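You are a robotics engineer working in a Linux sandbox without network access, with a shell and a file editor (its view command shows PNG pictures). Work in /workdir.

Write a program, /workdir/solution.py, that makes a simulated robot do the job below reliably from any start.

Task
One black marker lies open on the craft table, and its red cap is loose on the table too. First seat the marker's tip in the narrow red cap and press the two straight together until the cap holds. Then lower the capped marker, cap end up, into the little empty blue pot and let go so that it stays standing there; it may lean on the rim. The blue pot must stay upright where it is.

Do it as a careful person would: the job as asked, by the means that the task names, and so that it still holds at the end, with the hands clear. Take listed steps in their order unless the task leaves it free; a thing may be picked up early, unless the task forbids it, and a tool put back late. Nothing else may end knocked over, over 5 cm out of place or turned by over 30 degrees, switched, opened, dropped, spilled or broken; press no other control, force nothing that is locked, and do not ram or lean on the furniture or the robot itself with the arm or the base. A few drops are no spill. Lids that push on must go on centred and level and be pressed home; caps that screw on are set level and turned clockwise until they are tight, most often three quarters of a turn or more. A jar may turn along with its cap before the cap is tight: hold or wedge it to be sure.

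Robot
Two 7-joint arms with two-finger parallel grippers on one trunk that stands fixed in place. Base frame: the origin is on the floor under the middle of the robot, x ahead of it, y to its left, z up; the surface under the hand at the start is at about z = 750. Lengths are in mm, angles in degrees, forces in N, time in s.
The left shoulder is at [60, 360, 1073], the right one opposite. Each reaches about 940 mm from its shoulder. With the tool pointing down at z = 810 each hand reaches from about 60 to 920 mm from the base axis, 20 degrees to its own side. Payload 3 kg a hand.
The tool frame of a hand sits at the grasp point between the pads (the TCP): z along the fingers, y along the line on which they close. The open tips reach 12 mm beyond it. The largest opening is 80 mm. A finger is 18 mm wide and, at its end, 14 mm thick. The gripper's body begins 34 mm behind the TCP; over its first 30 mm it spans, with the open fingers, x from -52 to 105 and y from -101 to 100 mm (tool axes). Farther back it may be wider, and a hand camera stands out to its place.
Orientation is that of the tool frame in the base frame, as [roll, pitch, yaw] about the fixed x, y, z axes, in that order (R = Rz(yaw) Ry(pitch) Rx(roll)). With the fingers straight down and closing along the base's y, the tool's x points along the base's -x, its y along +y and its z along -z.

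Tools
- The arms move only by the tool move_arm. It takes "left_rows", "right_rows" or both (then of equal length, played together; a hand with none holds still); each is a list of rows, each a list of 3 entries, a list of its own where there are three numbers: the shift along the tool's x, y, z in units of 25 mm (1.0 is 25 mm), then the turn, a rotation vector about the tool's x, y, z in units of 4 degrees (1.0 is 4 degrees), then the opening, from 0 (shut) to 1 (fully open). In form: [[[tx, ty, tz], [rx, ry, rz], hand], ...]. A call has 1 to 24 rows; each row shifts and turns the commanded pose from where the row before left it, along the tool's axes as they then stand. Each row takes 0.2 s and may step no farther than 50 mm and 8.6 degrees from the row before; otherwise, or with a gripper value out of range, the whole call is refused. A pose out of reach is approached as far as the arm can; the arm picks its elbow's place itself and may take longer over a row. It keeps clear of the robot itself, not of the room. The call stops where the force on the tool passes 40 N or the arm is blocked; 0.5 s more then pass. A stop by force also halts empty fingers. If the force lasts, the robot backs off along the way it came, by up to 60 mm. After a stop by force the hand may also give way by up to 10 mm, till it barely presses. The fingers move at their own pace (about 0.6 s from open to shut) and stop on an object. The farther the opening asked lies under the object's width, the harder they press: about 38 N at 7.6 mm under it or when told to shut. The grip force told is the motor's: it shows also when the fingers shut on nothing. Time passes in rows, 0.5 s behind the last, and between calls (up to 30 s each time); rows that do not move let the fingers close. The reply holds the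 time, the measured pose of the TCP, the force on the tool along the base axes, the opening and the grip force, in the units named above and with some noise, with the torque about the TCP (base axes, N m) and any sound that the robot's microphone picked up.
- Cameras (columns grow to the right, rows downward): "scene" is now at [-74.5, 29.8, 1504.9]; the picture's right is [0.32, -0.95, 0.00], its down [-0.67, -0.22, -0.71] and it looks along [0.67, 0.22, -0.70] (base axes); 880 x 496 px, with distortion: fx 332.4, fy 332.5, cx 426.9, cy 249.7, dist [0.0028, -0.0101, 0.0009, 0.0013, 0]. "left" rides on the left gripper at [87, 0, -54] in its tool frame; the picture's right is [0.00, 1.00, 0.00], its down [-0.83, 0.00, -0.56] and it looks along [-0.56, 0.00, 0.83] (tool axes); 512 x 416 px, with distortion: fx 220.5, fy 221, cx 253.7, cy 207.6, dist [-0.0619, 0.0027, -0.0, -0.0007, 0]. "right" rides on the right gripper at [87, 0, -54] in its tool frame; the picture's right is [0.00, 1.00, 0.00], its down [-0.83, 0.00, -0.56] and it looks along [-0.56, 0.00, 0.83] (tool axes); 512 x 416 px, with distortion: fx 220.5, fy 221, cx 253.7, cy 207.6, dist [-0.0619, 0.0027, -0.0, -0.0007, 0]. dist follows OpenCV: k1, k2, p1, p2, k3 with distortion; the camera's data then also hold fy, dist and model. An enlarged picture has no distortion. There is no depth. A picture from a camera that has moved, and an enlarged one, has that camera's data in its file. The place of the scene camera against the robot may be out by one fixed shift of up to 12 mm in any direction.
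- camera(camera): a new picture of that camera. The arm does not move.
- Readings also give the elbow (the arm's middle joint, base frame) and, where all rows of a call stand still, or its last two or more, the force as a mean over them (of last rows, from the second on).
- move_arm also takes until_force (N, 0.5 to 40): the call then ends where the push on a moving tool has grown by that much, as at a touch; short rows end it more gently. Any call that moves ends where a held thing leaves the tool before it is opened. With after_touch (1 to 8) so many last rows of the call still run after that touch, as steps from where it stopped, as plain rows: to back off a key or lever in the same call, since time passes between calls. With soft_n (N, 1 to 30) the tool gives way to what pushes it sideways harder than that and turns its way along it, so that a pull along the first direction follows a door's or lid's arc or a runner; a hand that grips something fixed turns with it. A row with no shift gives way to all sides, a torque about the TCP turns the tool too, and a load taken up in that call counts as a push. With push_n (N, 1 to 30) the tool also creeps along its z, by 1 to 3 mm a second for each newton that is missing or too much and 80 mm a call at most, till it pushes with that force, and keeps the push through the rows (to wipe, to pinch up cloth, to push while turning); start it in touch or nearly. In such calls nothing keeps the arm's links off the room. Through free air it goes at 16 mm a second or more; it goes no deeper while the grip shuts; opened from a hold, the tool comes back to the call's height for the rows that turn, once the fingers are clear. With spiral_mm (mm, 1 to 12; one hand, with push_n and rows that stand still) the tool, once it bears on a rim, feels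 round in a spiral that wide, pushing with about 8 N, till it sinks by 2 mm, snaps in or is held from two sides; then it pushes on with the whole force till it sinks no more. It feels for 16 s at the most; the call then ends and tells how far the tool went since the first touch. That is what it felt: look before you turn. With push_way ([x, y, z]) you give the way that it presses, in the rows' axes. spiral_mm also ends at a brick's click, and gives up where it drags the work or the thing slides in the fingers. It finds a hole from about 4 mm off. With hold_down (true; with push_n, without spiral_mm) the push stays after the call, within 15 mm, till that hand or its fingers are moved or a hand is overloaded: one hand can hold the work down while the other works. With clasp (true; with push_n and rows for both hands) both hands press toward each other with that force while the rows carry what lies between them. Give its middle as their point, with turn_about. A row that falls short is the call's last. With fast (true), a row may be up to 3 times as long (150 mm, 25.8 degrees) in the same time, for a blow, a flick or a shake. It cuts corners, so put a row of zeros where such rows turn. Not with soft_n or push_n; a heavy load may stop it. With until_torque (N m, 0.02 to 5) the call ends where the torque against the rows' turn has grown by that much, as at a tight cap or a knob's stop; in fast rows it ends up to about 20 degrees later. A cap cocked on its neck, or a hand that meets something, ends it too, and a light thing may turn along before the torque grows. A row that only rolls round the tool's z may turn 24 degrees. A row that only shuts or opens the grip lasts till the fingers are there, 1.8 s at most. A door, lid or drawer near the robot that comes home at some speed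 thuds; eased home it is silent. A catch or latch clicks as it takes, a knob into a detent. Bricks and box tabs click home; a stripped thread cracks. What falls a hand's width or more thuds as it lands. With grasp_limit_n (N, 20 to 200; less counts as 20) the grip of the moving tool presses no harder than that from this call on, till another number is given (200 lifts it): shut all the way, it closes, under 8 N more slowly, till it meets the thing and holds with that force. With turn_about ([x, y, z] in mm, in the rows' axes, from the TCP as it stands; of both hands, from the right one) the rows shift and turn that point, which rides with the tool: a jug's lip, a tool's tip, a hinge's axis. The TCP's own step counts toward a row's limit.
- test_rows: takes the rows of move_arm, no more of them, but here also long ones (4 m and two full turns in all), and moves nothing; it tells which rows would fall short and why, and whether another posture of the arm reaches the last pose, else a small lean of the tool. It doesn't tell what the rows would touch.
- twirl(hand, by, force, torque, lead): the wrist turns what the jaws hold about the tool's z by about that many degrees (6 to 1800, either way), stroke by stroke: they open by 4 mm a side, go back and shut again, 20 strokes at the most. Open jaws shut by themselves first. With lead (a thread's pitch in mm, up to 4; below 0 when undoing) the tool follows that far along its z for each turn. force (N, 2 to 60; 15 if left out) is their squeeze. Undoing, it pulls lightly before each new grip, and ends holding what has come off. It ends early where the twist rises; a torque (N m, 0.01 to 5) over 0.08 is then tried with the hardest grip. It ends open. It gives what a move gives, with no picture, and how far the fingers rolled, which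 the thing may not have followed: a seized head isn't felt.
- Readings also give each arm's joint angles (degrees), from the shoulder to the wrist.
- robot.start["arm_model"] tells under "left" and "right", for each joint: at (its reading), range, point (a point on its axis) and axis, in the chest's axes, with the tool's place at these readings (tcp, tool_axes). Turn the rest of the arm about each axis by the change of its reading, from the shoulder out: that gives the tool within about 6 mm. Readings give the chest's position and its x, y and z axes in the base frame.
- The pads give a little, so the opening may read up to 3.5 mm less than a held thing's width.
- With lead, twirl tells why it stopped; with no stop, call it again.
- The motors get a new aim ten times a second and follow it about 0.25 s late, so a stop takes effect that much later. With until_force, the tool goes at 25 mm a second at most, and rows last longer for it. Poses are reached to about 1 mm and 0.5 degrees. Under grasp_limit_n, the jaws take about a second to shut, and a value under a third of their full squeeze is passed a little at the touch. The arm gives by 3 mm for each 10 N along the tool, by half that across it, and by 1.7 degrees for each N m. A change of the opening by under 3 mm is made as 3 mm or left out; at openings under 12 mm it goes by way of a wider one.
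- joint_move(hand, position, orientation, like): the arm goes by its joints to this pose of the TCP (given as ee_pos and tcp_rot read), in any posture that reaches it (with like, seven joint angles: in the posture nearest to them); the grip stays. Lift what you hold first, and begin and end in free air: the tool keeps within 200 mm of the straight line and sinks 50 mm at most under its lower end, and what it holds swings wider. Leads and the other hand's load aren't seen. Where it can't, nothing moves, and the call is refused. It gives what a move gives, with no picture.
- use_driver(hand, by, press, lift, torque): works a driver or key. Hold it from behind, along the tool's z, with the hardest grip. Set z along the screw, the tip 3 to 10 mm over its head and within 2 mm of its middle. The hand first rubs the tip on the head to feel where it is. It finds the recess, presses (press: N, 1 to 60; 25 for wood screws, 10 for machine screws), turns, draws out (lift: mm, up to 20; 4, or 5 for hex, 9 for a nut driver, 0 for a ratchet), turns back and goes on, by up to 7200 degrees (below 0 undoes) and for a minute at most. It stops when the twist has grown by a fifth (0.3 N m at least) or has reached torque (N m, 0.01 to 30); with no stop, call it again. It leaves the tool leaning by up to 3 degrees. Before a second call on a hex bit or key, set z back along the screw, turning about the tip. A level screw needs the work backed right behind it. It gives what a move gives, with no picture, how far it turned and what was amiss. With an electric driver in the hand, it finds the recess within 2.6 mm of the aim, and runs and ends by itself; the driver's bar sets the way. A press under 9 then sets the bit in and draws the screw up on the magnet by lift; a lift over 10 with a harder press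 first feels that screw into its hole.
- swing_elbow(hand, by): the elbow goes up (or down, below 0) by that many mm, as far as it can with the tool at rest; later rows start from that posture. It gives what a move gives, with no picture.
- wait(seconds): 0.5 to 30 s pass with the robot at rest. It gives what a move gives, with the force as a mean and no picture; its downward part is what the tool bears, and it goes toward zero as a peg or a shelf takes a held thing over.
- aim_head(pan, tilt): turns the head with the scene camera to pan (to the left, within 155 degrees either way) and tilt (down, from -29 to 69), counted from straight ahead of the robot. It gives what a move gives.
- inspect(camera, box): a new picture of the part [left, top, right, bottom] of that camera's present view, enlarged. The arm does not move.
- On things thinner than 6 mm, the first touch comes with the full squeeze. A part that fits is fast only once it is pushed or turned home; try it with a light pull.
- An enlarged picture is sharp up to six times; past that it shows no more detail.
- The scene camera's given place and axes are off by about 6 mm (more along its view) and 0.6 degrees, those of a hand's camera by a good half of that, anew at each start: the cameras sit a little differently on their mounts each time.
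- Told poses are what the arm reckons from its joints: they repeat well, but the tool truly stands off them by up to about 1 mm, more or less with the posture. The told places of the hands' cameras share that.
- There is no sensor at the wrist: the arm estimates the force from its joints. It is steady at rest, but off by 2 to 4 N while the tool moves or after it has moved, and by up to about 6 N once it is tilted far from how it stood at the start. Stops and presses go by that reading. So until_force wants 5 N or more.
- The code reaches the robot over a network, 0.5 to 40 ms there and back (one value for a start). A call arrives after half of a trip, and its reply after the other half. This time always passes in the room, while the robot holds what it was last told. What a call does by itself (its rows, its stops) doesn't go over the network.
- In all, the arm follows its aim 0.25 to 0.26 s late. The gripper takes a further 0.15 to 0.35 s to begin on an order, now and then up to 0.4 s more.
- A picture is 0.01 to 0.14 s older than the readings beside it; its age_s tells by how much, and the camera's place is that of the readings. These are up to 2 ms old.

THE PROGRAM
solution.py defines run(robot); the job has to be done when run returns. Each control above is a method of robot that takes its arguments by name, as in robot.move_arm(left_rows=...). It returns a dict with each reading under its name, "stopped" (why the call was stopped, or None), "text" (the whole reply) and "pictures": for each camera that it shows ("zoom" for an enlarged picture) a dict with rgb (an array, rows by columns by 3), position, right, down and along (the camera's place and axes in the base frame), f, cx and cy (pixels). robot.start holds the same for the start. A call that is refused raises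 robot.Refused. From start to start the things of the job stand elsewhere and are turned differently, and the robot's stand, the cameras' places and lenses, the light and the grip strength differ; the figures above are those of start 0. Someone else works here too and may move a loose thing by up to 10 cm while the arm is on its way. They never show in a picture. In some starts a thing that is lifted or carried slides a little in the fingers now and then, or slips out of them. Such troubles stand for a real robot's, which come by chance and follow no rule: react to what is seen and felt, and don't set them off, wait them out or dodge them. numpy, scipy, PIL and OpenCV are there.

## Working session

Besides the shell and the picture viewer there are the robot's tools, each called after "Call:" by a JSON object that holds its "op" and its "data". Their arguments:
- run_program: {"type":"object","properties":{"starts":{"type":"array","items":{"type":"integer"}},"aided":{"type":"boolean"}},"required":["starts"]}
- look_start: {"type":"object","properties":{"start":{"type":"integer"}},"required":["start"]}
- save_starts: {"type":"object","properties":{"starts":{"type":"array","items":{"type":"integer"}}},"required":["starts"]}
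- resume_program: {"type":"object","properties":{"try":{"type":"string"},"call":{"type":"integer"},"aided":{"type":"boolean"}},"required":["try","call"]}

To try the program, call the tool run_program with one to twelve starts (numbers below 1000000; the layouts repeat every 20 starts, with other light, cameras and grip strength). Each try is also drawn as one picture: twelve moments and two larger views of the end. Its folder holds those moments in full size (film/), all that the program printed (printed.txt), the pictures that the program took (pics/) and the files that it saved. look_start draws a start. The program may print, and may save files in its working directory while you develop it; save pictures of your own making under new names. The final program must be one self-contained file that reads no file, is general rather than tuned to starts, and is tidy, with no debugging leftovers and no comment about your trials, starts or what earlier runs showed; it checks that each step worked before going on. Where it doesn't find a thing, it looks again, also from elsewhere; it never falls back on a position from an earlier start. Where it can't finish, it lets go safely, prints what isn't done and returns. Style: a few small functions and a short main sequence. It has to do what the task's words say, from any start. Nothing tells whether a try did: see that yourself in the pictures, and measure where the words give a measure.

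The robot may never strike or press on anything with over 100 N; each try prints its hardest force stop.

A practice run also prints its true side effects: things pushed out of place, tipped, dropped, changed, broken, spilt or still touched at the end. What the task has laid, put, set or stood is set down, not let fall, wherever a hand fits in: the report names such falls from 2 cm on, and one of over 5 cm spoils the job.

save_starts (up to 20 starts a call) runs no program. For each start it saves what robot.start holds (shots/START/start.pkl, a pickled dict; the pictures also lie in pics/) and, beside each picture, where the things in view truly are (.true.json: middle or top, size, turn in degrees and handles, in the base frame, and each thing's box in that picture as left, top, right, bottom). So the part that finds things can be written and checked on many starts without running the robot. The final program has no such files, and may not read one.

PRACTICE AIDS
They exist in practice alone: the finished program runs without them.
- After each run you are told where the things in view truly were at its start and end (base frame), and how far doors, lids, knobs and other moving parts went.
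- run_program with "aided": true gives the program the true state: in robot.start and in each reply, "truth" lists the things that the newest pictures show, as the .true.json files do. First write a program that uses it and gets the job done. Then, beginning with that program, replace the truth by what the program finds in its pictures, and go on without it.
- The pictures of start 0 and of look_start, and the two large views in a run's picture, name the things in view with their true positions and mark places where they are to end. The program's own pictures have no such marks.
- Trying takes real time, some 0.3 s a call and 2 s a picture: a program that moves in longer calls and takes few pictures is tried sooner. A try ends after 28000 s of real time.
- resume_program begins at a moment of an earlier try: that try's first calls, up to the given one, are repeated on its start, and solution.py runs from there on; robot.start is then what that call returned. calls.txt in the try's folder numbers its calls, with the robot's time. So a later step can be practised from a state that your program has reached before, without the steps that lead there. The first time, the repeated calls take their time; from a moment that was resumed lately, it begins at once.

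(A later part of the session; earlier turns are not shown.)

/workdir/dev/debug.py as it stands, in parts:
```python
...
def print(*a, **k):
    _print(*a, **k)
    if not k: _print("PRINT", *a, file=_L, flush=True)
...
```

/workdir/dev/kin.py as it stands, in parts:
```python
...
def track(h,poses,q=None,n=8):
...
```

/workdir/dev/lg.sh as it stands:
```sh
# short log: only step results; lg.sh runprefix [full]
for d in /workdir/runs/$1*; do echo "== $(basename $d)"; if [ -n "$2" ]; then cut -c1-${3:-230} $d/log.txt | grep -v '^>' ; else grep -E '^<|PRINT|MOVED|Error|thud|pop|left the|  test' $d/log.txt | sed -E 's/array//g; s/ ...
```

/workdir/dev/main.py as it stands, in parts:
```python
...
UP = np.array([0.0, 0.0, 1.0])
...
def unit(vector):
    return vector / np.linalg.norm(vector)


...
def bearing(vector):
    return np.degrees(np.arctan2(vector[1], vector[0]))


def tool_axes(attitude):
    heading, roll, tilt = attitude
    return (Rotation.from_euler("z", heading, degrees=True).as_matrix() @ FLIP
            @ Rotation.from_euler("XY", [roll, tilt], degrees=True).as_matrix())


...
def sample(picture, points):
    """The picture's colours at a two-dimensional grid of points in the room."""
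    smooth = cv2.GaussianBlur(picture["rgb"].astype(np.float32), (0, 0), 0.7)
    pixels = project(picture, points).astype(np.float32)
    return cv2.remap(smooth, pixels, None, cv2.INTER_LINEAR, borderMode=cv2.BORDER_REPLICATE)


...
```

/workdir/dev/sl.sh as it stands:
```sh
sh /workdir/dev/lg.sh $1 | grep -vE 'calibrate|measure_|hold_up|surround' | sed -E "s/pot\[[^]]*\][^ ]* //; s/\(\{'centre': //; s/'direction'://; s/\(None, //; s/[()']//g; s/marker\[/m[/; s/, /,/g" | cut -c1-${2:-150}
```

```bash
cd /workdir; sh dev/lg.sh 017_start14 full 260 | grep -A14 pot_surrounds | cut -c1-260; sh dev/lg.sh 017_start19 full 260 | grep -A12 pot_surrounds | cut -c1-260; python3 -c "
import sys; sys.path.insert(0,'dev'); import kin; print(kin.M['right']['range'])"
```

```text
< pot_surrounds_marker (np.True_, 'marker[496, -169, 822]y9t0 pot[494, -168, 770]y-54t0 cap[494, -168, 869]y-180t0')
  #77 t108.8 r n13 uf5 [497.3, -167.1, 869.3] [-179.4, 0.2, -179.7] F [-0.8, -1.6, 1.2] w 45.1 14.1 g 36.9 q [  5  10  18 142  -7  29  29]  stopped in row 10 (right hand): the force on the tool changed by as much as
  #79 t114.8 r n15 uf [446.9, -168.3, 854.8] [-179.6, 30.3, 179.8] F [-1.0, 0.2, -0.7] w 45.1 14.1 g 37.1 q [112  36 -63 147 113   6 -53]  
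  #80 t116.1 r n1 uf [447.0, -168.2, 853.9] [179.9, 30.4, 179.6] F [-1.1, 0.3, -1.9] w 45.1 50.0 g 0.2 q [113  37 -63 147 114   7 -54]  
  #81 t117.7 r n5 uf [411.8, -168.3, 914.9] [-179.6, 30.2, -180.0] F [-1.4, 0.3, -1.2] w 45.1 50.0 g 0.0 q [104   6 -52 151 108 -20 -59]  
< lower_into_pot (None, 'marker[474, -169, 802]y9t33 pot[496, -169, 770]y-54t0 cap[447, -169, 841]y179t33')
  #82 t119.5 r n6 uf [456.0, -192.0, 933.1] [180.0, 14.3, 179.8] F [-1.5, 0.3, -1.9] w 45.1 50.0 g 0.1 q [  19   11   11  125  163  -33 -137]  
PRINT Trouble: the right hand fell short of its goal.
  #83 t120.2 r n4 uf [455.6, -191.7, 939.0] [179.6, 14.9, 179.7] F [-1.4, -0.1, -1.5] w 45.1 50.0 g 0.0 q [  19   10   11  125  164  -33 -138]  
PRINT Trouble: the right hand fell short of its goal.
  #84 t121.0 r n4 uf [455.2, -192.8, 945.6] [179.2, 15.5, 179.6] F [-2.2, -0.7, -1.4] w 45.1 50.0 g 0.1 q [  18    9   11  126  164  -33 -138]  
PRINT Trouble: the right hand fell short of its goal.
  #85 t121.7 r n4 uf [454.8, -193.4, 951.4] [178.8, 16.1, 179.5] F [-2.5, -0.2, -0.9] w 45.1 50.0 g 0.0 q [  18    8   11  126  164  -32 -138]  
PRINT Trouble: the right hand fell short of its goal.
  #86 t122.4 r n4 uf [454.1, -193.7, 957.3] [178.6, 16.5, 179.8] F [-1.2, -0.7, -1.5] w 45.1 50.0 g 0.0 q [  17    7   12  126  165  -33 -139]  
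< pot_surrounds_marker (np.True_, 'marker[406, -379, 825]y2t0 pot[407, -377, 770]y38t0 cap[404, -379, 872]y-180t0')
  #78 t109.7 r n13 uf5 [406.5, -378.9, 866.5] [-179.7, 0.4, -180.0] F [0.5, 1.4, 1.3] w 44.6 14.0 g 23.2 q [-11  -8   9 166   3  22  -5]  stopped in row 11 (right hand): the force on the tool changed by as much as
  #80 t114.9 r n15 uf [356.0, -377.1, 850.5] [179.9, 30.9, 179.9] F [1.1, 0.9, 2.7] w 44.6 14.2 g 23.0 q [ -58  -22   75  170  144   17 -120]  
  #81 t116.0 r n1 uf [356.2, -377.2, 850.6] [179.8, 30.4, 179.8] F [1.2, 0.2, 0.2] w 44.6 50.2 g 0.0 q [ -58  -21   75  170  143   17 -120]  
  #82 t117.6 r n5 uf [320.7, -377.2, 910.1] [179.9, 30.7, 179.8] F [1.2, 0.9, 1.1] w 44.6 50.2 g 0.1 q [   4  -28   10  174  144   -5 -130]  
< lower_into_pot (None, 'marker[385, -377, 802]y2t33 pot[407, -377, 770]y38t0 cap[358, -377, 841]y179t33')
  #83 t119.1 r n6 uf [382.1, -410.6, 937.7] [-179.8, 9.0, -179.8] F [0.5, 1.2, -0.3] w 44.6 50.2 g 0.1 q [  66  -10  -69  143  164  -33 -171]  
PRINT Trouble: the right hand fell short of its goal.
  #84 t119.8 r n4 uf [380.9, -409.8, 940.0] [-179.7, 9.5, -179.9] F [0.4, 0.7, 0.5] w 44.6 50.2 g 0.0 q [  63  -11  -66  143  162  -33 -169]  
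PRINT Trouble: the right hand fell short of its goal.
  #85 t120.5 r n4 uf [380.8, -409.7, 942.2] [-179.7, 9.6, -179.9] F [0.0, 0.6, -0.8] w 44.6 50.2 g 0.1 q [  60  -10  -64  143  163  -33 -171]  
PRINT Trouble: the right hand fell short of its goal.
  #86 t121.2 r n4 uf [380.4, -409.9, 943.0] [-179.6, 10.1, -179.9] F [-0.7, 0.9, -0.5] w 44.6 50.2 g 0.1 q [  59  -11  -62  144  162  -33 -169]  
[[-164.0, 164.0], [-99.0, 99.0], [-164.0, 164.0], [6.0, 174.0], [-164.0, 164.0], [-33.0, 179.0], [-209.0, 119.0]]
```

```bash
cd /workdir; sh dev/sl.sh 017_start12 | head -50;  sh dev/sl.sh 017_start13 | head -70
```

```text
== 017_start12
< study_pot [ 609.7,-198.6,790. ]},m[420,57,756]y180t90 cap[418,150,770]y180t0
< study_marker [420.1,55.4,756.1], [0.,1.,0.]},m[420,57,756]y180t90 cap[418,150,770]y180t0
< pick m[421,57,842]y180t90 cap[418,150,770]y180t0
< wears_cap False,m[421,57,842]y180t90 cap[418,150,770]y180t0
< study_cap [421.4,149.9,790. ], [-0.,-0.,-1.]},m[421,430,893]y-90t90 cap[418,150,770]y180t0
< pick m[422,430,893]y-90t90 cap[418,149,839]y-180t0
 PRINT FAULT >line_up right tilt,180,50,80
 #56 t72.8 r n1 uf [490.7,-20.7,929.7] [-179.7,-50.3,180.0] F [0.1,-2.3,2.5] w 11.5 36.0 g 0.1 q [ 9 40 26 88 11 98 33] thud 
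PRINT Trouble: a thing has slipped out of the fingers.
< withdraw m[448,423,929]y-2t0 cap[507,-21,759]y90t90
< wears_cap False,m[448,422,929]y-2t0 cap[507,-21,759]y90t90
< end_brightness np.float320.15865864,m[450,423,929]y-2t0 cap[507,-21,759]y90t90
< end_brightness np.float320.78810143,m[450,423,929]y-2t0 cap[507,-21,759]y90t90
< study_cap [509. ,-20.6,757. ], [-1.,-0.,-0.]},m[450,423,929]y-2t0 cap[507,-21,759]y90t90
< pick m[450,423,929]y-2t0 cap[507,-21,845]y90t90
PRINT Trouble: the right hand fell short of its goal.
< put_down m[450,423,929]y-2t0 cap[484,1,759]y145t90
< put_down m[479,235,756]y-155t90 cap[484,1,759]y145t90
< withdraw m[479,235,756]y-155t90 cap[484,1,759]y145t90
< study_marker [479.2,233. ,756.1], [-0.4,0.9,0. ]},m[479,235,756]y-155t90 cap[484,1,759]y145t90
< study_marker [480. ,232.6,756.1], [-0.4,0.9,-0. ]},m[479,235,756]y-155t90 cap[484,1,759]y145t90
< pick m[478,235,844]y-155t90 cap[484,1,759]y145t90
< wears_cap False,m[478,235,844]y-155t90 cap[484,1,759]y145t90
< end_brightness np.float320.7269596,m[422,430,895]y-90t90 cap[484,1,759]y145t90
< end_brightness np.float320.12934345,m[422,430,894]y-90t90 cap[484,1,759]y145t90
< study_cap [486. ,-0.2,757. ], [-0.6,-0.8,-0. ]},m[422,430,894]y-90t90 cap[484,1,759]y145t90
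< end_brightness np.float320.637218,m[422,430,895]y-90t90 cap[484,1,759]y145t90
< end_brightness np.float320.11945578,m[422,430,894]y-90t90 cap[484,1,759]y145t90
< study_cap [485.9,0.4,757. ], [-0.6,-0.8,-0. ]},m[422,430,894]y-90t90 cap[484,1,759]y145t90
< pick m[422,430,894]y-90t90 cap[485,1,847]y143t91
PRINT Trouble: the right hand fell short of its goal.
< put_down m[450,423,929]y-4t0 cap[485,2,759]y145t90
< put_down m[479,236,756]y-155t90 cap[485,2,759]y145t90
< withdraw m[479,236,756]y-155t90 cap[485,2,759]y145t90
< study_marker [479.4,234.3,756.1], [-0.4,0.9,0. ]},m[479,236,756]y-155t90 cap[485,2,759]y145t90
< study_marker [480.3,234.3,756.1], [-0.4,0.9,0. ]},m[479,236,756]y-155t90 cap[485,2,759]y145t90
< pick m[480,237,845]y-155t90 cap[485,2,759]y145t90
< wears_cap False,m[480,237,845]y-155t90 cap[485,2,759]y145t90
< end_brightness np.float320.75605303,m[421,430,894]y-90t90 cap[485,2,759]y145t90
< end_brightness np.float320.1257827,m[422,430,893]y-90t90 cap[485,2,759]y145t90
< study_cap [487.6,1. ,757. ], [-0.6,-0.8,-0. ]},m[422,430,893]y-90t90 cap[485,2,759]y145t90
< end_brightness np.float320.7445885,m[422,430,893]y-90t90 cap[485,2,759]y145t90
< end_brightness np.float320.12976915,m[422,430,893]y-90t90 cap[485,2,759]y145t90
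< study_cap [487.3,1.6,757. ], [-0.6,-0.8,-0. ]},m[422,430,893]y-90t90 cap[485,2,759]y145t90
< pick m[422,430,893]y-90t90 cap[486,2,846]y144t90
PRINT Trouble: the right hand fell short of its goal.
 !! MOVED #229 red marker cap [482.0,3.0,759.0] 144.0 -> [476.0,7.0,758.0] 145.0
 !! MOVED #230 red marker cap [476.0,7.0,758.0] 145.0 -> [471.0,10.0,756.0] 145.0
< put_down m[450,424,927]y-10t0 cap[471,10,756]y145t90
== 017_start13
< study_pot [ 702. ,-169.3,790. ]},m[470,57,756]y180t90 cap[468,150,770]y180t0
< study_marker [470.3,53.1,756.1], [ 0.,1.,-0.]},m[470,57,756]y180t90 cap[468,150,770]y180t0
< pick m[470,57,842]y179t90 cap[468,150,770]y180t0
< wears_cap False,m[470,57,842]y179t90 cap[468,150,770]y180t0
< study_cap [469.1,149.4,790. ], [-0.,-0.,-1.]},m[420,430,892]y-90t91 cap[468,150,770]y180t0
< pick m[420,430,892]y-90t91 cap[468,148,839]y-180t0
 PRINT FAULT >line_up right tilt,260,-50,60
 #56 t74.6 r n1 uf [489.8,-39.5,930.6] [-179.8,50.3,-99.7] F [-2.1,-3.0,1.6] w 11.0 35.7 g 0.0 q [-51 47 79 148 7 -4 -75] thud 
PRINT Trouble: a thing has slipped out of the fingers.
< withdraw m[449,420,929]y2t2 cap[490,-65,756]y165t90
< wears_cap False,m[449,420,929]y2t2 cap[490,-65,756]y165t90
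< end_brightness np.float320.38085136,m[450,420,930]y2t2 cap[490,-65,756]y165t90
< end_brightness np.float320.3670792,m[450,420,930]y2t2 cap[490,-65,756]y165t90
< study_cap [490.3,-66. ,757. ], [-0.3,-1. ,-0. ]},m[450,420,930]y2t2 cap[490,-65,756]y165t90
< pick m[451,420,930]y2t2 cap[491,-65,842]y163t90
 #89 t123.9 r n11 uf [491.8,-79.1,890.6] [179.8,0.2,-144.3] F [1.5,-0.3,-0.6] w 11.0 0.0 g 32.8 q [-27 22 59 133 -30 39 18] thud stopped in row 6 righ
PRINT Trouble: a thing has slipped out of the fingers.
< withdraw m[450,420,929]y2t2 cap[551,-141,756]y-44t90
< wears_cap False,m[450,420,929]y2t2 cap[551,-141,756]y-44t90
< end_brightness np.float320.5533086,m[450,420,929]y2t2 cap[551,-141,756]y-44t90
< end_brightness np.float320.35078278,m[450,420,929]y2t2 cap[551,-141,756]y-44t90
< study_cap [ 551. ,-142.1,757. ], [-0.7,-0.7,-0. ]},m[450,420,929]y2t2 cap[551,-141,756]y-44t90
< pick m[450,420,929]y2t2 cap[553,-142,844]y-42t90
PRINT Trouble: the right hand fell short of its goal.
< put_down m[448,420,924]y2t1 cap[484,3,756]y-35t90
< put_down m[481,231,756]y-155t90 cap[484,3,756]y-35t90
< withdraw m[481,231,756]y-155t90 cap[484,3,756]y-35t90
< study_marker [481.5,227.8,756.1], [-0.4,0.9,0. ]},m[481,231,756]y-155t90 cap[484,3,756]y-35t90
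< study_marker [482.4,226.6,756.1], [-0.4,0.9,-0. ]},m[481,231,756]y-155t90 cap[484,3,756]y-35t90
< pick m[480,231,843]y-154t90 cap[484,3,756]y-35t90
< wears_cap False,m[480,231,842]y-154t90 cap[484,3,756]y-35t90
< end_brightness np.float320.41361,m[417,431,894]y-90t90 cap[484,3,756]y-35t90
< end_brightness np.float320.3600211,m[418,430,894]y-90t90 cap[484,3,756]y-35t90
< study_cap [483. ,2.1,757. ], [-0.5,-0.8,-0. ]},m[418,430,894]y-90t90 cap[484,3,756]y-35t90
< end_brightness np.float320.4011366,m[418,430,894]y-90t90 cap[484,3,756]y-35t90
< end_brightness np.float320.36102387,m[418,430,894]y-90t90 cap[484,3,756]y-35t90
< study_cap [483.1,2.2,757. ], [-0.5,-0.8,-0. ]},m[418,430,894]y-90t90 cap[484,3,756]y-35t90
< pick m[418,430,894]y-90t90 cap[484,3,844]y-33t90
PRINT Trouble: the right hand fell short of its goal.
 !! MOVED #191 red marker cap [487.0,1.0,763.0] -36.0 -> [483.0,4.0,756.0] -36.0
< put_down m[451,421,927]y5t0 cap[483,4,756]y-36t90
< put_down m[478,235,756]y-155t90 cap[483,4,756]y-36t90
< withdraw m[478,235,756]y-155t90 cap[483,4,756]y-36t90
< study_marker [479.4,231.7,756.1], [-0.4,0.9,0. ]},m[478,235,756]y-155t90 cap[483,4,756]y-36t90
< study_marker [479. ,230.9,756.1], [-0.4,0.9,-0. ]},m[478,235,756]y-155t90 cap[483,4,756]y-36t90
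< pick m[476,236,843]y-154t90 cap[483,4,756]y-36t90
< wears_cap False,m[476,236,843]y-154t90 cap[483,4,756]y-36t90
< end_brightness np.float320.40464985,m[420,431,893]y-90t90 cap[483,4,756]y-36t90
< end_brightness np.float320.37067533,m[419,431,893]y-90t90 cap[483,4,756]y-36t90
< study_cap [482.2,3. ,757. ], [-0.6,-0.8,-0. ]},m[419,431,893]y-90t90 cap[483,4,756]y-36t90
< end_brightness np.float320.38986173,m[419,431,893]y-90t90 cap[483,4,756]y-36t90
< end_brightness np.float320.3727313,m[419,431,893]y-90t90 cap[483,4,756]y-36t90
< study_cap [482.3,3.3,757. ], [-0.6,-0.8,-0. ]},m[419,431,893]y-90t90 cap[483,4,756]y-36t90
< pick m[419,431,893]y-90t90 cap[483,3,845]y-35t90
PRINT Trouble: the right hand fell short of its goal.
< put_down m[450,419,929]y14t2 cap[485,3,756]y-35t90
< put_down m[479,236,756]y-155t90 cap[485,3,756]y-35t90
< withdraw m[479,236,756]y-155t90 cap[485,3,756]y-35t90
< study_marker [481.5,233.1,756.1], [-0.4,0.9,-0. ]},m[479,236,756]y-155t90 cap[485,3,756]y-35t90
< study_marker [481.2,231.7,756.1], [-0.4,0.9,0. ]},m[479,236,756]y-155t90 cap[485,3,756]y-35t90
< pick m[480,237,842]y-156t90 cap[485,3,756]y-35t90
< wears_cap False,m[480,237,842]y-156t90 cap[485,3,756]y-35t90
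< end_brightness np.float320.4214082,m[417,431,891]y-90t90 cap[485,3,756]y-35t90
< end_brightness np.float320.35668927,m[417,430,891]y-90t90 cap[485,3,756]y-35t90
< study_cap [484.9,2.1,757. ], [-0.6,-0.8,-0. ]},m[417,430,891]y-90t90 cap[485,3,756]y-35t90
< end_brightness np.float320.42051804,m[417,430,891]y-90t90 cap[485,3,756]y-35t90
< end_brightness np.float320.37166873,m[417,430,891]y-90t90 cap[485,3,756]y-35t90
< study_cap [484.6,2.2,757. ], [-0.6,-0.8,-0. ]},m[417,430,891]y-90t90 cap[485,3,756]y-35t90
< pick m[417,430,891]y-90t90 cap[486,2,844]y-34t90
```

```bash
cd /workdir
sh dev/lg.sh 017_start12 full 200 | grep -B7 -m1 "fell short" | cut -c1-200;  sh dev/lg.sh 017_start13 full 250 | grep -E -B3 "left the|stopped in row.*held|thud" | cut -c1-250 | sed -n 5,40p; sh dev/lg.sh 017_start13 full 250 | grep -B1 end_bright | head -12
```

```text
  #87 t119.2 r n1 uf [517.9, -21.2, 764.3] [-179.8, 0.1, -179.2] F [1.5, -2.6, 0.6] w 11.5 13.7 g 29.4 q [ 21  36  14 120 -19  26  49]  
  #88 t120.9 r n6 uf [518.2, -20.9, 849.3] [-179.8, 0.1, -179.3] F [0.5, -0.4, 0.8] w 11.5 13.7 g 28.7 q [ 18  25  18 123 -14  35  45]  
< pick (None, 'marker[450, 423, 929]y-2t0 pot[607, -198, 770]y-4t0 cap[507, -21, 845]y90t90')
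  #89 t122.4 r n5 uf [489.6, -100.0, 930.0] [-179.8, -0.1, -179.6] F [0.9, -0.9, 0.6] w 11.5 13.7 g 29.1 q [ 10   5  21 136  -3  40  33]  
  #90 t125.7 l n14 uf [489.9, 9.7, 849.5] [37.9, -90.0, 52.0] F [-1.6, -1.7, 2.1] w 11.5 13.7 g 29.2 q [-12  41  31 128  98  68  11]  
< hold_up (None, 'marker[490, 2, 879]y-2t0 pot[607, -198, 770]y-4t0 cap[479, -101, 926]y89t90')
  #91 t130.8 r n16 uf [484.2, -111.6, 960.8] [179.5, 74.2, -164.2] F [-1.0, -2.1, -5.4] w 11.5 13.7 g 28.9 q [ -67   56   88  160 -164   67  119]  
PRINT Trouble: the right hand fell short of its goal.
--
  #87 t120.6 r n1 uf [493.5, -58.1, 763.5] [-179.8, -0.2, -106.7] F [-0.6, 0.4, 2.5] w 11.0 15.6 g 43.0 q [-14  44  44 125 -57  35   0]  
  #88 t122.3 r n6 uf [493.0, -57.9, 849.6] [-179.8, -0.2, -106.7] F [0.0, -0.9, -0.9] w 11.0 15.2 g 43.4 q [-23  33  56 129 -45  40  -8]  
< pick (None, 'marker[451, 420, 930]y2t2 pot[701, -167, 770]y-35t0 cap[491, -65, 842]y163t90')
  #89 t123.9 r n11 uf [491.8, -79.1, 890.6] [179.8, 0.2, -144.3] F [1.5, -0.3, -0.6] w 11.0 0.0 g 32.8 q [-27  22  59 133 -30  39  18] thud stopped in row 6 (right hand): the held thing left the tool; the commanded 
--
< hold_up (None, 'marker[490, -4, 880]y9t5 pot[701, -167, 770]y-35t0 cap[481, -101, 925]y-89t91')
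  #379 t610.2 r n16 uf [485.2, -111.9, 961.7] [-178.8, 74.6, -162.6] F [-2.0, -2.2, 1.7] w 11.0 13.3 g 42.8 q [ -67   56   88  160 -164   68  119]  
PRINT Trouble: the right hand fell short of its goal.
  #380 t611.2 r n4 uf [484.6, -111.9, 1011.8] [-178.5, 74.4, -162.4] F [-0.4, -0.6, -0.6] w 11.0 0.0 g 33.3 q [ -73   62   97  160 -156   66  110] thud stopped in row 4 (right hand): the held thing left the tool; the commanded 
--
  #408 t650.0 r n4 uf [490.2, -100.1, 929.6] [179.7, -0.2, -179.9] F [0.1, -2.4, -1.2] w 11.0 15.6 g 42.9 q [-52  61  90 130 -67  72  74]  
  #409 t653.3 l n14 uf [489.6, 9.5, 850.7] [-87.7, -90.0, 177.5] F [-4.3, 2.6, 0.8] w 11.0 15.6 g 43.1 q [-120  -44  141  131  126  106   24]  
< hold_up (None, 'marker[490, -3, 876]y8t5 pot[701, -167, 770]y-35t0 cap[481, -101, 923]y-90t90')
  #410 t654.6 r n16 uf [488.4, -104.6, 941.3] [-179.9, 29.4, -173.6] F [0.4, 0.1, 1.7] w 11.0 0.0 g 33.0 q [-61  54  94 145 -98  58  89] thud stopped in row 5 (right hand): the held thing left the tool; the commanded 
  pic #76 [19] right
< end_brightness (np.float32(0.38085136), 'marker[450, 420, 930]y2t2 pot[701, -167, 770]y-35t0 cap[490, -65, 756]y165t90')
--
  pic #79 [20] right
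< end_brightness (np.float32(0.3670792), 'marker[450, 420, 930]y2t2 pot[701, -167, 770]y-35t0 cap[490, -65, 756]y165t90')
--
  pic #104 [24] right
< end_brightness (np.float32(0.5533086), 'marker[450, 420, 929]y2t2 pot[701, -167, 770]y-35t0 cap[551, -141, 756]y-44t90')
--
  pic #107 [25] right
< end_brightness (np.float32(0.35078278), 'marker[450, 420, 929]y2t2 pot[701, -167, 770]y-35t0 cap[551, -141, 756]y-44t90')
--
```

```bash
cd /workdir; cat dev/pp.py; python3 dev/pp.py 017_start13 /tmp/a.png 3 18 19 20 23 24 25
```

```text
# usage: pp.py run out cols idx...   montage of pictures from pics.pkl
import sys,pickle,glob,cv2,numpy as np
P=pickle.load(open(glob.glob(f'/workdir/runs/{sys.argv[1]}*/pics.pkl')[0],'rb'))
cols=int(sys.argv[3]); ims=[]
for i in sys.argv[4:]:
    p=P[int(i)]; im=p['rgb'][...,::-1].copy(); s=min(512/im.shape[1],416/im.shape[0]); im=cv2.resize(im,None,fx=s,fy=s,interpolation=cv2.INTER_AREA)
    c=np.zeros((416,512,3),np.uint8); c[:im.shape[0],:im.shape[1]]=im[:416,:512]
    cv2.putText(c,f"[{i}] {p['side']} {np.round(p['tcp']).astype(int)}",(4,14),0,0.45,(0,255,255),1); ims.append(c)
while len(ims)%cols: ims.append(ims[0]*0)
cv2.imwrite(sys.argv[2],np.vstack([np.hstack(ims[i:i+cols]) for i in range(0,len(ims),cols)]))
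```

View /tmp/a.png

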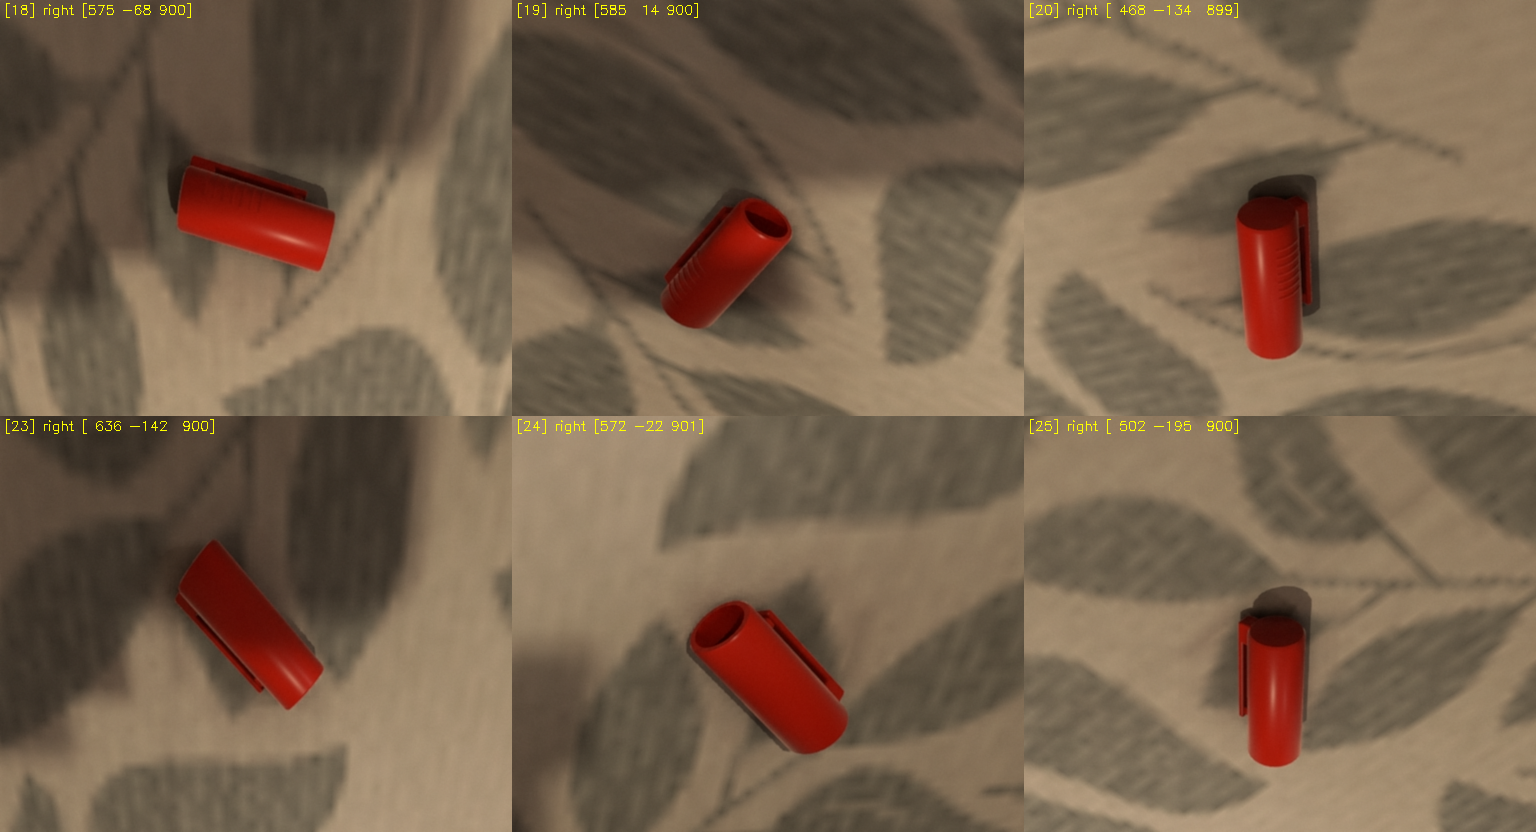

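```bash
cd /workdir; sed -n 88,93p runs/017_start12/calls.txt | cut -c1-150
cat > /tmp/hol.py <<'E'
import sys,pickle,glob,numpy as np
sys.path.insert(0,'/workdir/dev')
from main import *
import re
def hollow(picture,end,direction):
    run = np.arange(-11, 11, 0.25)[:, None, None]
    lanes = np.arange(-3, 3.1, 0.5)[:, None] * np.cross(UP, direction)
    red, green, _ = np.moveaxis(sample(picture, end + run * UP + lanes), -1, 0)
    pure = red - green
    rim = np.minimum(np.maximum.accumulate(pure), np.maximum.accumulate(pure[::-1])[::-1])
    return np.median(((rim - red) / (rim + 20)).max(0)), np.percentile(((rim - red) / (rim + 20)).max(0),75)
for run in sys.argv[1:]:
    d=glob.glob(f'/workdir/runs/{run}*')[0]
    P=pickle.load(open(d+'/pics.pkl','rb')); L=open(d+'/log.txt').read().split('\n')
    idx=[int(re.search(r'\[(\d+)\]',L[i-1]).group(1)) for i,l in enumerate(L) if l.startswith('< end_bri')]
    for a,b in zip(idx[::2],idx[1::2]):
        ea,eb=(np.mean(P[i]['pts'],0) for i in (a,b)); dr=unit(ea-eb)
        t=P[a]['truth']['red marker cap']
        print(run,a,b,np.round(hollow(P[a],ea,dr),2),np.round(hollow(P[b],eb,-dr),2),'dirA',round(bearing(dr)),'yaw',t['yaw'])
E
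python3 /tmp/hol.py 017_start12 017_start13
```

```text
88 120.9 s move_arm
89 122.4 s move_arm
90 125.7 s move_arm
91 130.8 s move_arm
92 132.2 s move_arm
93 135.1 s move_arm
017_start12 19 20 [0.36 0.38] [-0.18 -0.18] dirA -179 yaw 90.0
017_start12 25 26 [-0.12 -0.08] [0.36 0.37] dirA 55 yaw 145.0
017_start12 28 29 [-0.16 -0.16] [0.38 0.39] dirA 55 yaw 145.0
017_start12 34 35 [-0.14 -0.13] [0.34 0.35] dirA 55 yaw 145.0
017_start12 37 38 [-0.12 -0.12] [0.37 0.39] dirA 55 yaw 145.0
017_start12 43 44 [-0.13 -0.12] [0.43 0.43] dirA 57 yaw 145.0
017_start12 46 47 [-0.13 -0.12] [0.4  0.42] dirA 57 yaw 145.0
017_start12 52 53 [-0.12 -0.12] [0.43 0.43] dirA 57 yaw 145.0
017_start12 55 56 [-0.14 -0.14] [0.38 0.41] dirA 57 yaw 145.0
017_start12 61 62 [-0.12 -0.11] [0.39 0.41] dirA 57 yaw 145.0
017_start12 64 65 [-0.12 -0.12] [0.39 0.42] dirA 57 yaw 145.0
017_start12 70 71 [-0.15 -0.15] [0.36 0.38] dirA 57 yaw 145.0
017_start12 73 74 [-0.14 -0.14] [0.4  0.44] dirA 56 yaw 145.0
017_start12 79 80 [-0.13 -0.12] [0.43 0.44] dirA 57 yaw 145.0
017_start12 82 83 [-0.13 -0.12] [0.42 0.44] dirA 57 yaw 145.0
017_start12 88 89 [-0.14 -0.14] [0.39 0.41] dirA 57 yaw 145.0
017_start12 91 92 [-0.13 -0.13] [0.4  0.43] dirA 57 yaw 145.0
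017_start12 97 98 [-0.13 -0.12] [0.38 0.39] dirA 57 yaw 145.0
017_start12 100 101 [-0.13 -0.13] [0.37 0.4 ] dirA 57 yaw 145.0
017_start12 106 107 [-0.13 -0.12] [0.38 0.43] dirA 58 yaw 146.0
017_start12 109 110 [-0.13 -0.13] [0.41 0.43] dirA 58 yaw 146.0
017_start13 19 20 [0.45 0.46] [-0.12 -0.11] dirA 73 yaw 165.0
017_start13 24 25 [0.41 0.46] [-0.11 -0.1 ] dirA 47 yaw -44.0
017_start13 30 31 [0.19 0.26] [-0.13 -0.12] dirA 57 yaw -35.0
017_start13 33 34 [0.2  0.22] [-0.11 -0.11] dirA 57 yaw -35.0
017_start13 39 40 [0.24 0.25] [-0.13 -0.12] dirA 55 yaw -36.0
017_start13 42 43 [0.23 0.26] [-0.13 -0.12] dirA 56 yaw -36.0
017_start13 48 49 [0.2  0.23] [-0.1 -0.1] dirA 56 yaw -35.0
017_start13 51 52 [0.19 0.22] [-0.11 -0.11] dirA 56 yaw -35.0
017_start13 57 58 [0.21 0.24] [-0.13 -0.13] dirA 56 yaw -35.0
017_start13 60 61 [0.23 0.24] [-0.12 -0.11] dirA 56 yaw -35.0
017_start13 65 66 [0.43 0.44] [-0.14 -0.14] dirA -164 yaw -73.0
017_start13 70 71 [-0.08 -0.06] [0.36 0.37] dirA 116 yaw -154.0
017_start13 76 77 [-0.11 -0.11] [0.38 0.4 ] dirA 56 yaw 145.0
017_start13 79 80 [-0.11 -0.11] [0.42 0.43] dirA 56 yaw 145.0
017_start13 85 86 [-0.11 -0.11] [0.35 0.38] dirA 57 yaw 145.0
017_start13 88 89 [-0.12 -0.12] [0.39 0.41] dirA 56 yaw 145.0
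```

```bash
cd /workdir; cat > /tmp/k.py <<'E'
import sys; sys.path.insert(0,'/workdir/dev')
from kin import *
from main import tool_axes
np.set_printoptions(precision=0,suppress=True)
q0=np.array([10,5,21,136,-3,40,33.])
for tilt in (-90,90):
  for h in range(-100,400,20):
    poses=[(np.array([490,-105,950.]),tool_axes((180+(h-180)*s,0,tilt*s))) for s in np.linspace(0,1,8)]+[(np.array([490,0,960.]),tool_axes((h,0,tilt)))]
    q,w,m=track('right',poses,q0,3); 
    if w<3: print(tilt,h,q,round(w,1),round(m))
E
python3 /tmp/k.py
```

```text
-90 80 [ 82.  82. -62.  54.  -8. 131. 114.] 0.0 5
-90 100 [100.  75. -64.  82. -14. 104. 114.] 0.2 5
-90 120 [-65. -74. 111. 103. -17.  78. 114.] 0.0 5
-90 140 [-52. -79. 105. 121. -18.  51. 114.] 0.0 5
-90 160 [-44. -89. 101. 136. -15.  21. 114.] 0.3 5
-90 280 [  11.   22.    9.  130.   96.   83. -152.] 0.0 44
-90 300 [   8.   31.   10.  116.   76.   93. -146.] 0.0 58
-90 320 [   9.   41.   12.   99.   60.  105. -141.] 0.0 58
-90 340 [  11.   52.   15.   78.   47.  120. -136.] 0.0 47
-90 360 [  16.   68.   19.   51.   36.  139. -133.] 0.0 31
90 40 [-48.  61.  76. 147. 164.  59. -52.] 0.0 0
90 60 [  4.  12.  27. 146. 148.  67.   7.] 0.0 16
90 80 [ -2.  17.  26. 140. 118.  71.  18.] 0.0 34
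90 100 [ -5.  24.  26. 129.  93.  77.  28.] 0.0 45
90 120 [ -5.  33.  25. 116.  71.  87.  36.] 0.0 58
90 140 [ -2.  43.  25.  99.  55. 100.  42.] 0.0 56
90 160 [  4.  54.  24.  79.  42. 117.  47.] 0.0 45
90 180 [ 14.  69.  24.  51.  32. 138.  49.] 0.0 30
90 260 [ 48.  68.  15.  47. -57. 149. -38.] 0.0 30
90 280 [ 46.  54.  19.  76. -65. 134. -35.] 0.0 45
90 300 [ 43.  43.  22.  97. -75. 120. -34.] 0.0 56
90 320 [ 40.  33.  25. 115. -88. 107. -33.] 0.0 59
90 340 [  35.   24.   26.  130. -104.   94.  -30.] 0.0 44
90 360 [  29.   17.   27.  141. -125.   82.  -24.] 0.0 33
90 380 [  22.   12.   26.  147. -151.   72.  -15.] 0.0 13
```

```bash
cd /workdir; cat > /tmp/k.py <<'E'
import sys; sys.path.insert(0,'/workdir/dev')
from kin import *
from main import tool_axes
np.set_printoptions(precision=0,suppress=True)
POTS = [(624,-182),(503,-348),(722,-227),(739,-186),(680,-288),(494,-414),(489,-145),(580,-126),(655,-370),(407,-377),(840,-186),(780,-330),(310,-377),(400,-100)]
q0=np.array([5,10,18,142,-7,29,29.])
for p in POTS:
  out=[]
  for lean in (30,-30):
    poses=[(np.array([*p,869.]),tool_axes((180,0,0)))]
    A=tool_axes((180,0,lean)); tail=np.array([p[0]-np.sign(lean)*10,p[1],754])
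    poses+=[(tail-116*A[:,2],A),(tail-186*A[:,2],A)]
    q,w,m=track('right',poses,q0,4); out+=[q,round(w,1),round(m)]
  print(p,*out)
E
python3 /tmp/k.py
```

```text
(624, -182) [ 5. 55. 15. 55. -4. 99. 17.] 0.0 44 [ 85.  13. -67. 149. -33.  -4.  54.] 0.0 25
(503, -348) [ -7.  25.   9. 106.  -3.  80.   3.] 0.0 68 [ 65. -17. -46. 172.  66. -23. -52.] 0.1 2
(722, -227) [  7.  70.   6.  27.  -0. 106.  10.] 52.7 21 [ 33.  17. -23. 135. -25.  -0.  38.] 0.0 33
(739, -186) [  9.  71.   7.  27.  -0. 104.  13.] 71.7 21 [ 32.  20. -19. 129. -29.   3.  45.] 0.0 36
(680, -288) [  4.  70.   3.  27.  -0. 111.   6.] 13.6 21 [ 35.  11. -29. 146. -15.  -6.  23.] 0.0 27
(494, -414) [-10.  24.   5. 107.  -4.  79.  -2.] 0.0 67 [  21.  -11.  -21.  156.  142.   -6. -144.] 0.0 18
(489, -145) [  3.  30.  19. 100.   1.  79.  21.] 0.0 69 [-22. -15.  49. 162. -65.   3.  94.] 0.0 12
(580, -126) [ 7. 48. 18. 70. -2. 92. 22.] 0.0 51 [ 33.   3. -10. 146. -74.  11.  94.] 0.0 25
(655, -370) [ -5.  59.   8.  47.  -6. 104.   2.] 0.0 40 [ -6.   6.   3. 152. -10.  -9.   7.] 0.0 22
(407, -377) [ -6.  11.   4. 127.  -2.  72.  -1.] 0.0 47 [   9.  -28.    8.  174.  136.   -6. -121.] 0.0 0
(840, -186) [ 8. 71.  6. 27. -0. 94. 12.] 151.0 21 [ 16.  32.  -4. 108. -24.  12.  36.] 0.0 45
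(780, -330) [  2.  71.   1.  27.  -0. 102.   2.] 91.4 21 [  1.  21.  -0. 128. -15.   1.  16.] 0.0 34
(310, -377) [-93. -88.  84. 140.  59. 110. -57.] 6.3 11 [   9.  -39.  -13.  174.  164.  -20. -170.] 49.8 0
(400, -100) [  5.  20.  23. 116.   6.  72.  25.] 0.0 58 [  7. -24.  42. 170. -43.  10.  91.] 0.0 4
```

```bash
cd /workdir; cat > /tmp/k.py <<'E'
import sys; sys.path.insert(0,'/workdir/dev')
from kin import *
from main import tool_axes
np.set_printoptions(precision=0,suppress=True)
POTS = [(624,-182),(503,-348),(739,-186),(680,-288),(494,-414),(489,-145),(580,-126),(407,-377),(840,-186),(780,-330),(310,-377),(400,-100)]
q0=np.array([5,10,18,142,-7,29,29.])
for p in POTS:
  out=[]
  for h,lean in ((270,30),(270,-30),(290,30),(310,30)):
    poses=[(np.array([*p,935.]),tool_axes((180,0,0))),(np.array([*p,869.]),tool_axes((h,0,0)))]
    A=tool_axes((h,0,lean)); tail=np.array([p[0],p[1],754])+np.sign(lean)*10*tool_axes((h,0,0))[:,0]
    poses+=[(tail-116*A[:,2],A),(tail-186*A[:,2],A)]
    q,w,m=track('right',poses,q0,4); out+=[q[3:],round(w),round(m),'|']
  print(p,*out)
E
python3 /tmp/k.py
```

```text
(624, -182) [ 95. -37.  75. -39.] 0 65 | [124.   7.  38. -95.] 0 50 | [110. -45.  63. -49.] 0 64 | [124. -53.  49. -60.] 0 50 |
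(503, -348) [138. -36.  55. -44.] 0 36 | [ 140.   36.   53. -134.] 0 34 | [149. -45.  44. -54.] 0 25 | [159. -57.  31. -64.] 0 15 |
(739, -186) [ 61. -39.  85. -50.] 0 45 | [ 96.  -4.  49. -88.] 0 53 | [ 85. -46.  69. -59.] 0 58 | [102. -54.  54. -69.] 0 67 |
(680, -288) [ 96. -39.  70. -48.] 0 66 | [ 109.    6.   50. -102.] 0 63 | [111. -47.  57. -58.] 0 63 | [124. -56.  42. -69.] 0 50 |
(494, -414) [144. -40.  50. -48.] 0 30 | [ 136.   32.   57. -138.] 0 38 | [154. -50.  39. -58.] 0 20 | [163. -65.  26. -68.] 0 11 |
(489, -145) [116. -31.  70. -30.] 0 58 | [ 147.   52.   40. -121.] 0 27 | [128. -38.  61. -40.] 0 46 | [140. -45.  49. -52.] 0 34 |
(580, -126) [ 96. -35.  78. -34.] 0 65 | [133.   7.  31. -89.] 0 41 | [110. -43.  66. -44.] 0 64 | [124. -50.  53. -55.] 0 50 |
(407, -377) [156. -35.  51. -43.] 0 18 | [ 154.   28.   52. -137.] 0 20 | [167. -44.  42. -54.] 0 7 | [174. -80.  62. -54.] 0 0 |
(840, -186) [ 27.   0.  88. -69.] 44 21 | [ 58.  -4.  66. -88.] 0 37 | [ 44. -40.  79. -74.] 0 35 | [ 77. -47.  58. -81.] 0 53 |
(780, -330) [ 70. -40.  76. -59.] 0 50 | [ 78.  -2.  63. -99.] 0 46 | [ 91. -48.  60. -68.] 0 62 | [106. -56.  44. -79.] 0 68 |
(310, -377) [ 166.   64.   89. -110.] 6 0 | [ 161.   71.  110. -180.] 6 13 | [ 174.   67.   84. -121.] 23 0 | [ 170.  136.  -33. -209.] 43 0 |
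(400, -100) [122. -25.  71. -23.] 0 52 | [ 160.   63.   37. -121.] 0 14 | [131. -32.  63. -34.] 0 43 | [143. -38.  53. -45.] 0 31 |
```

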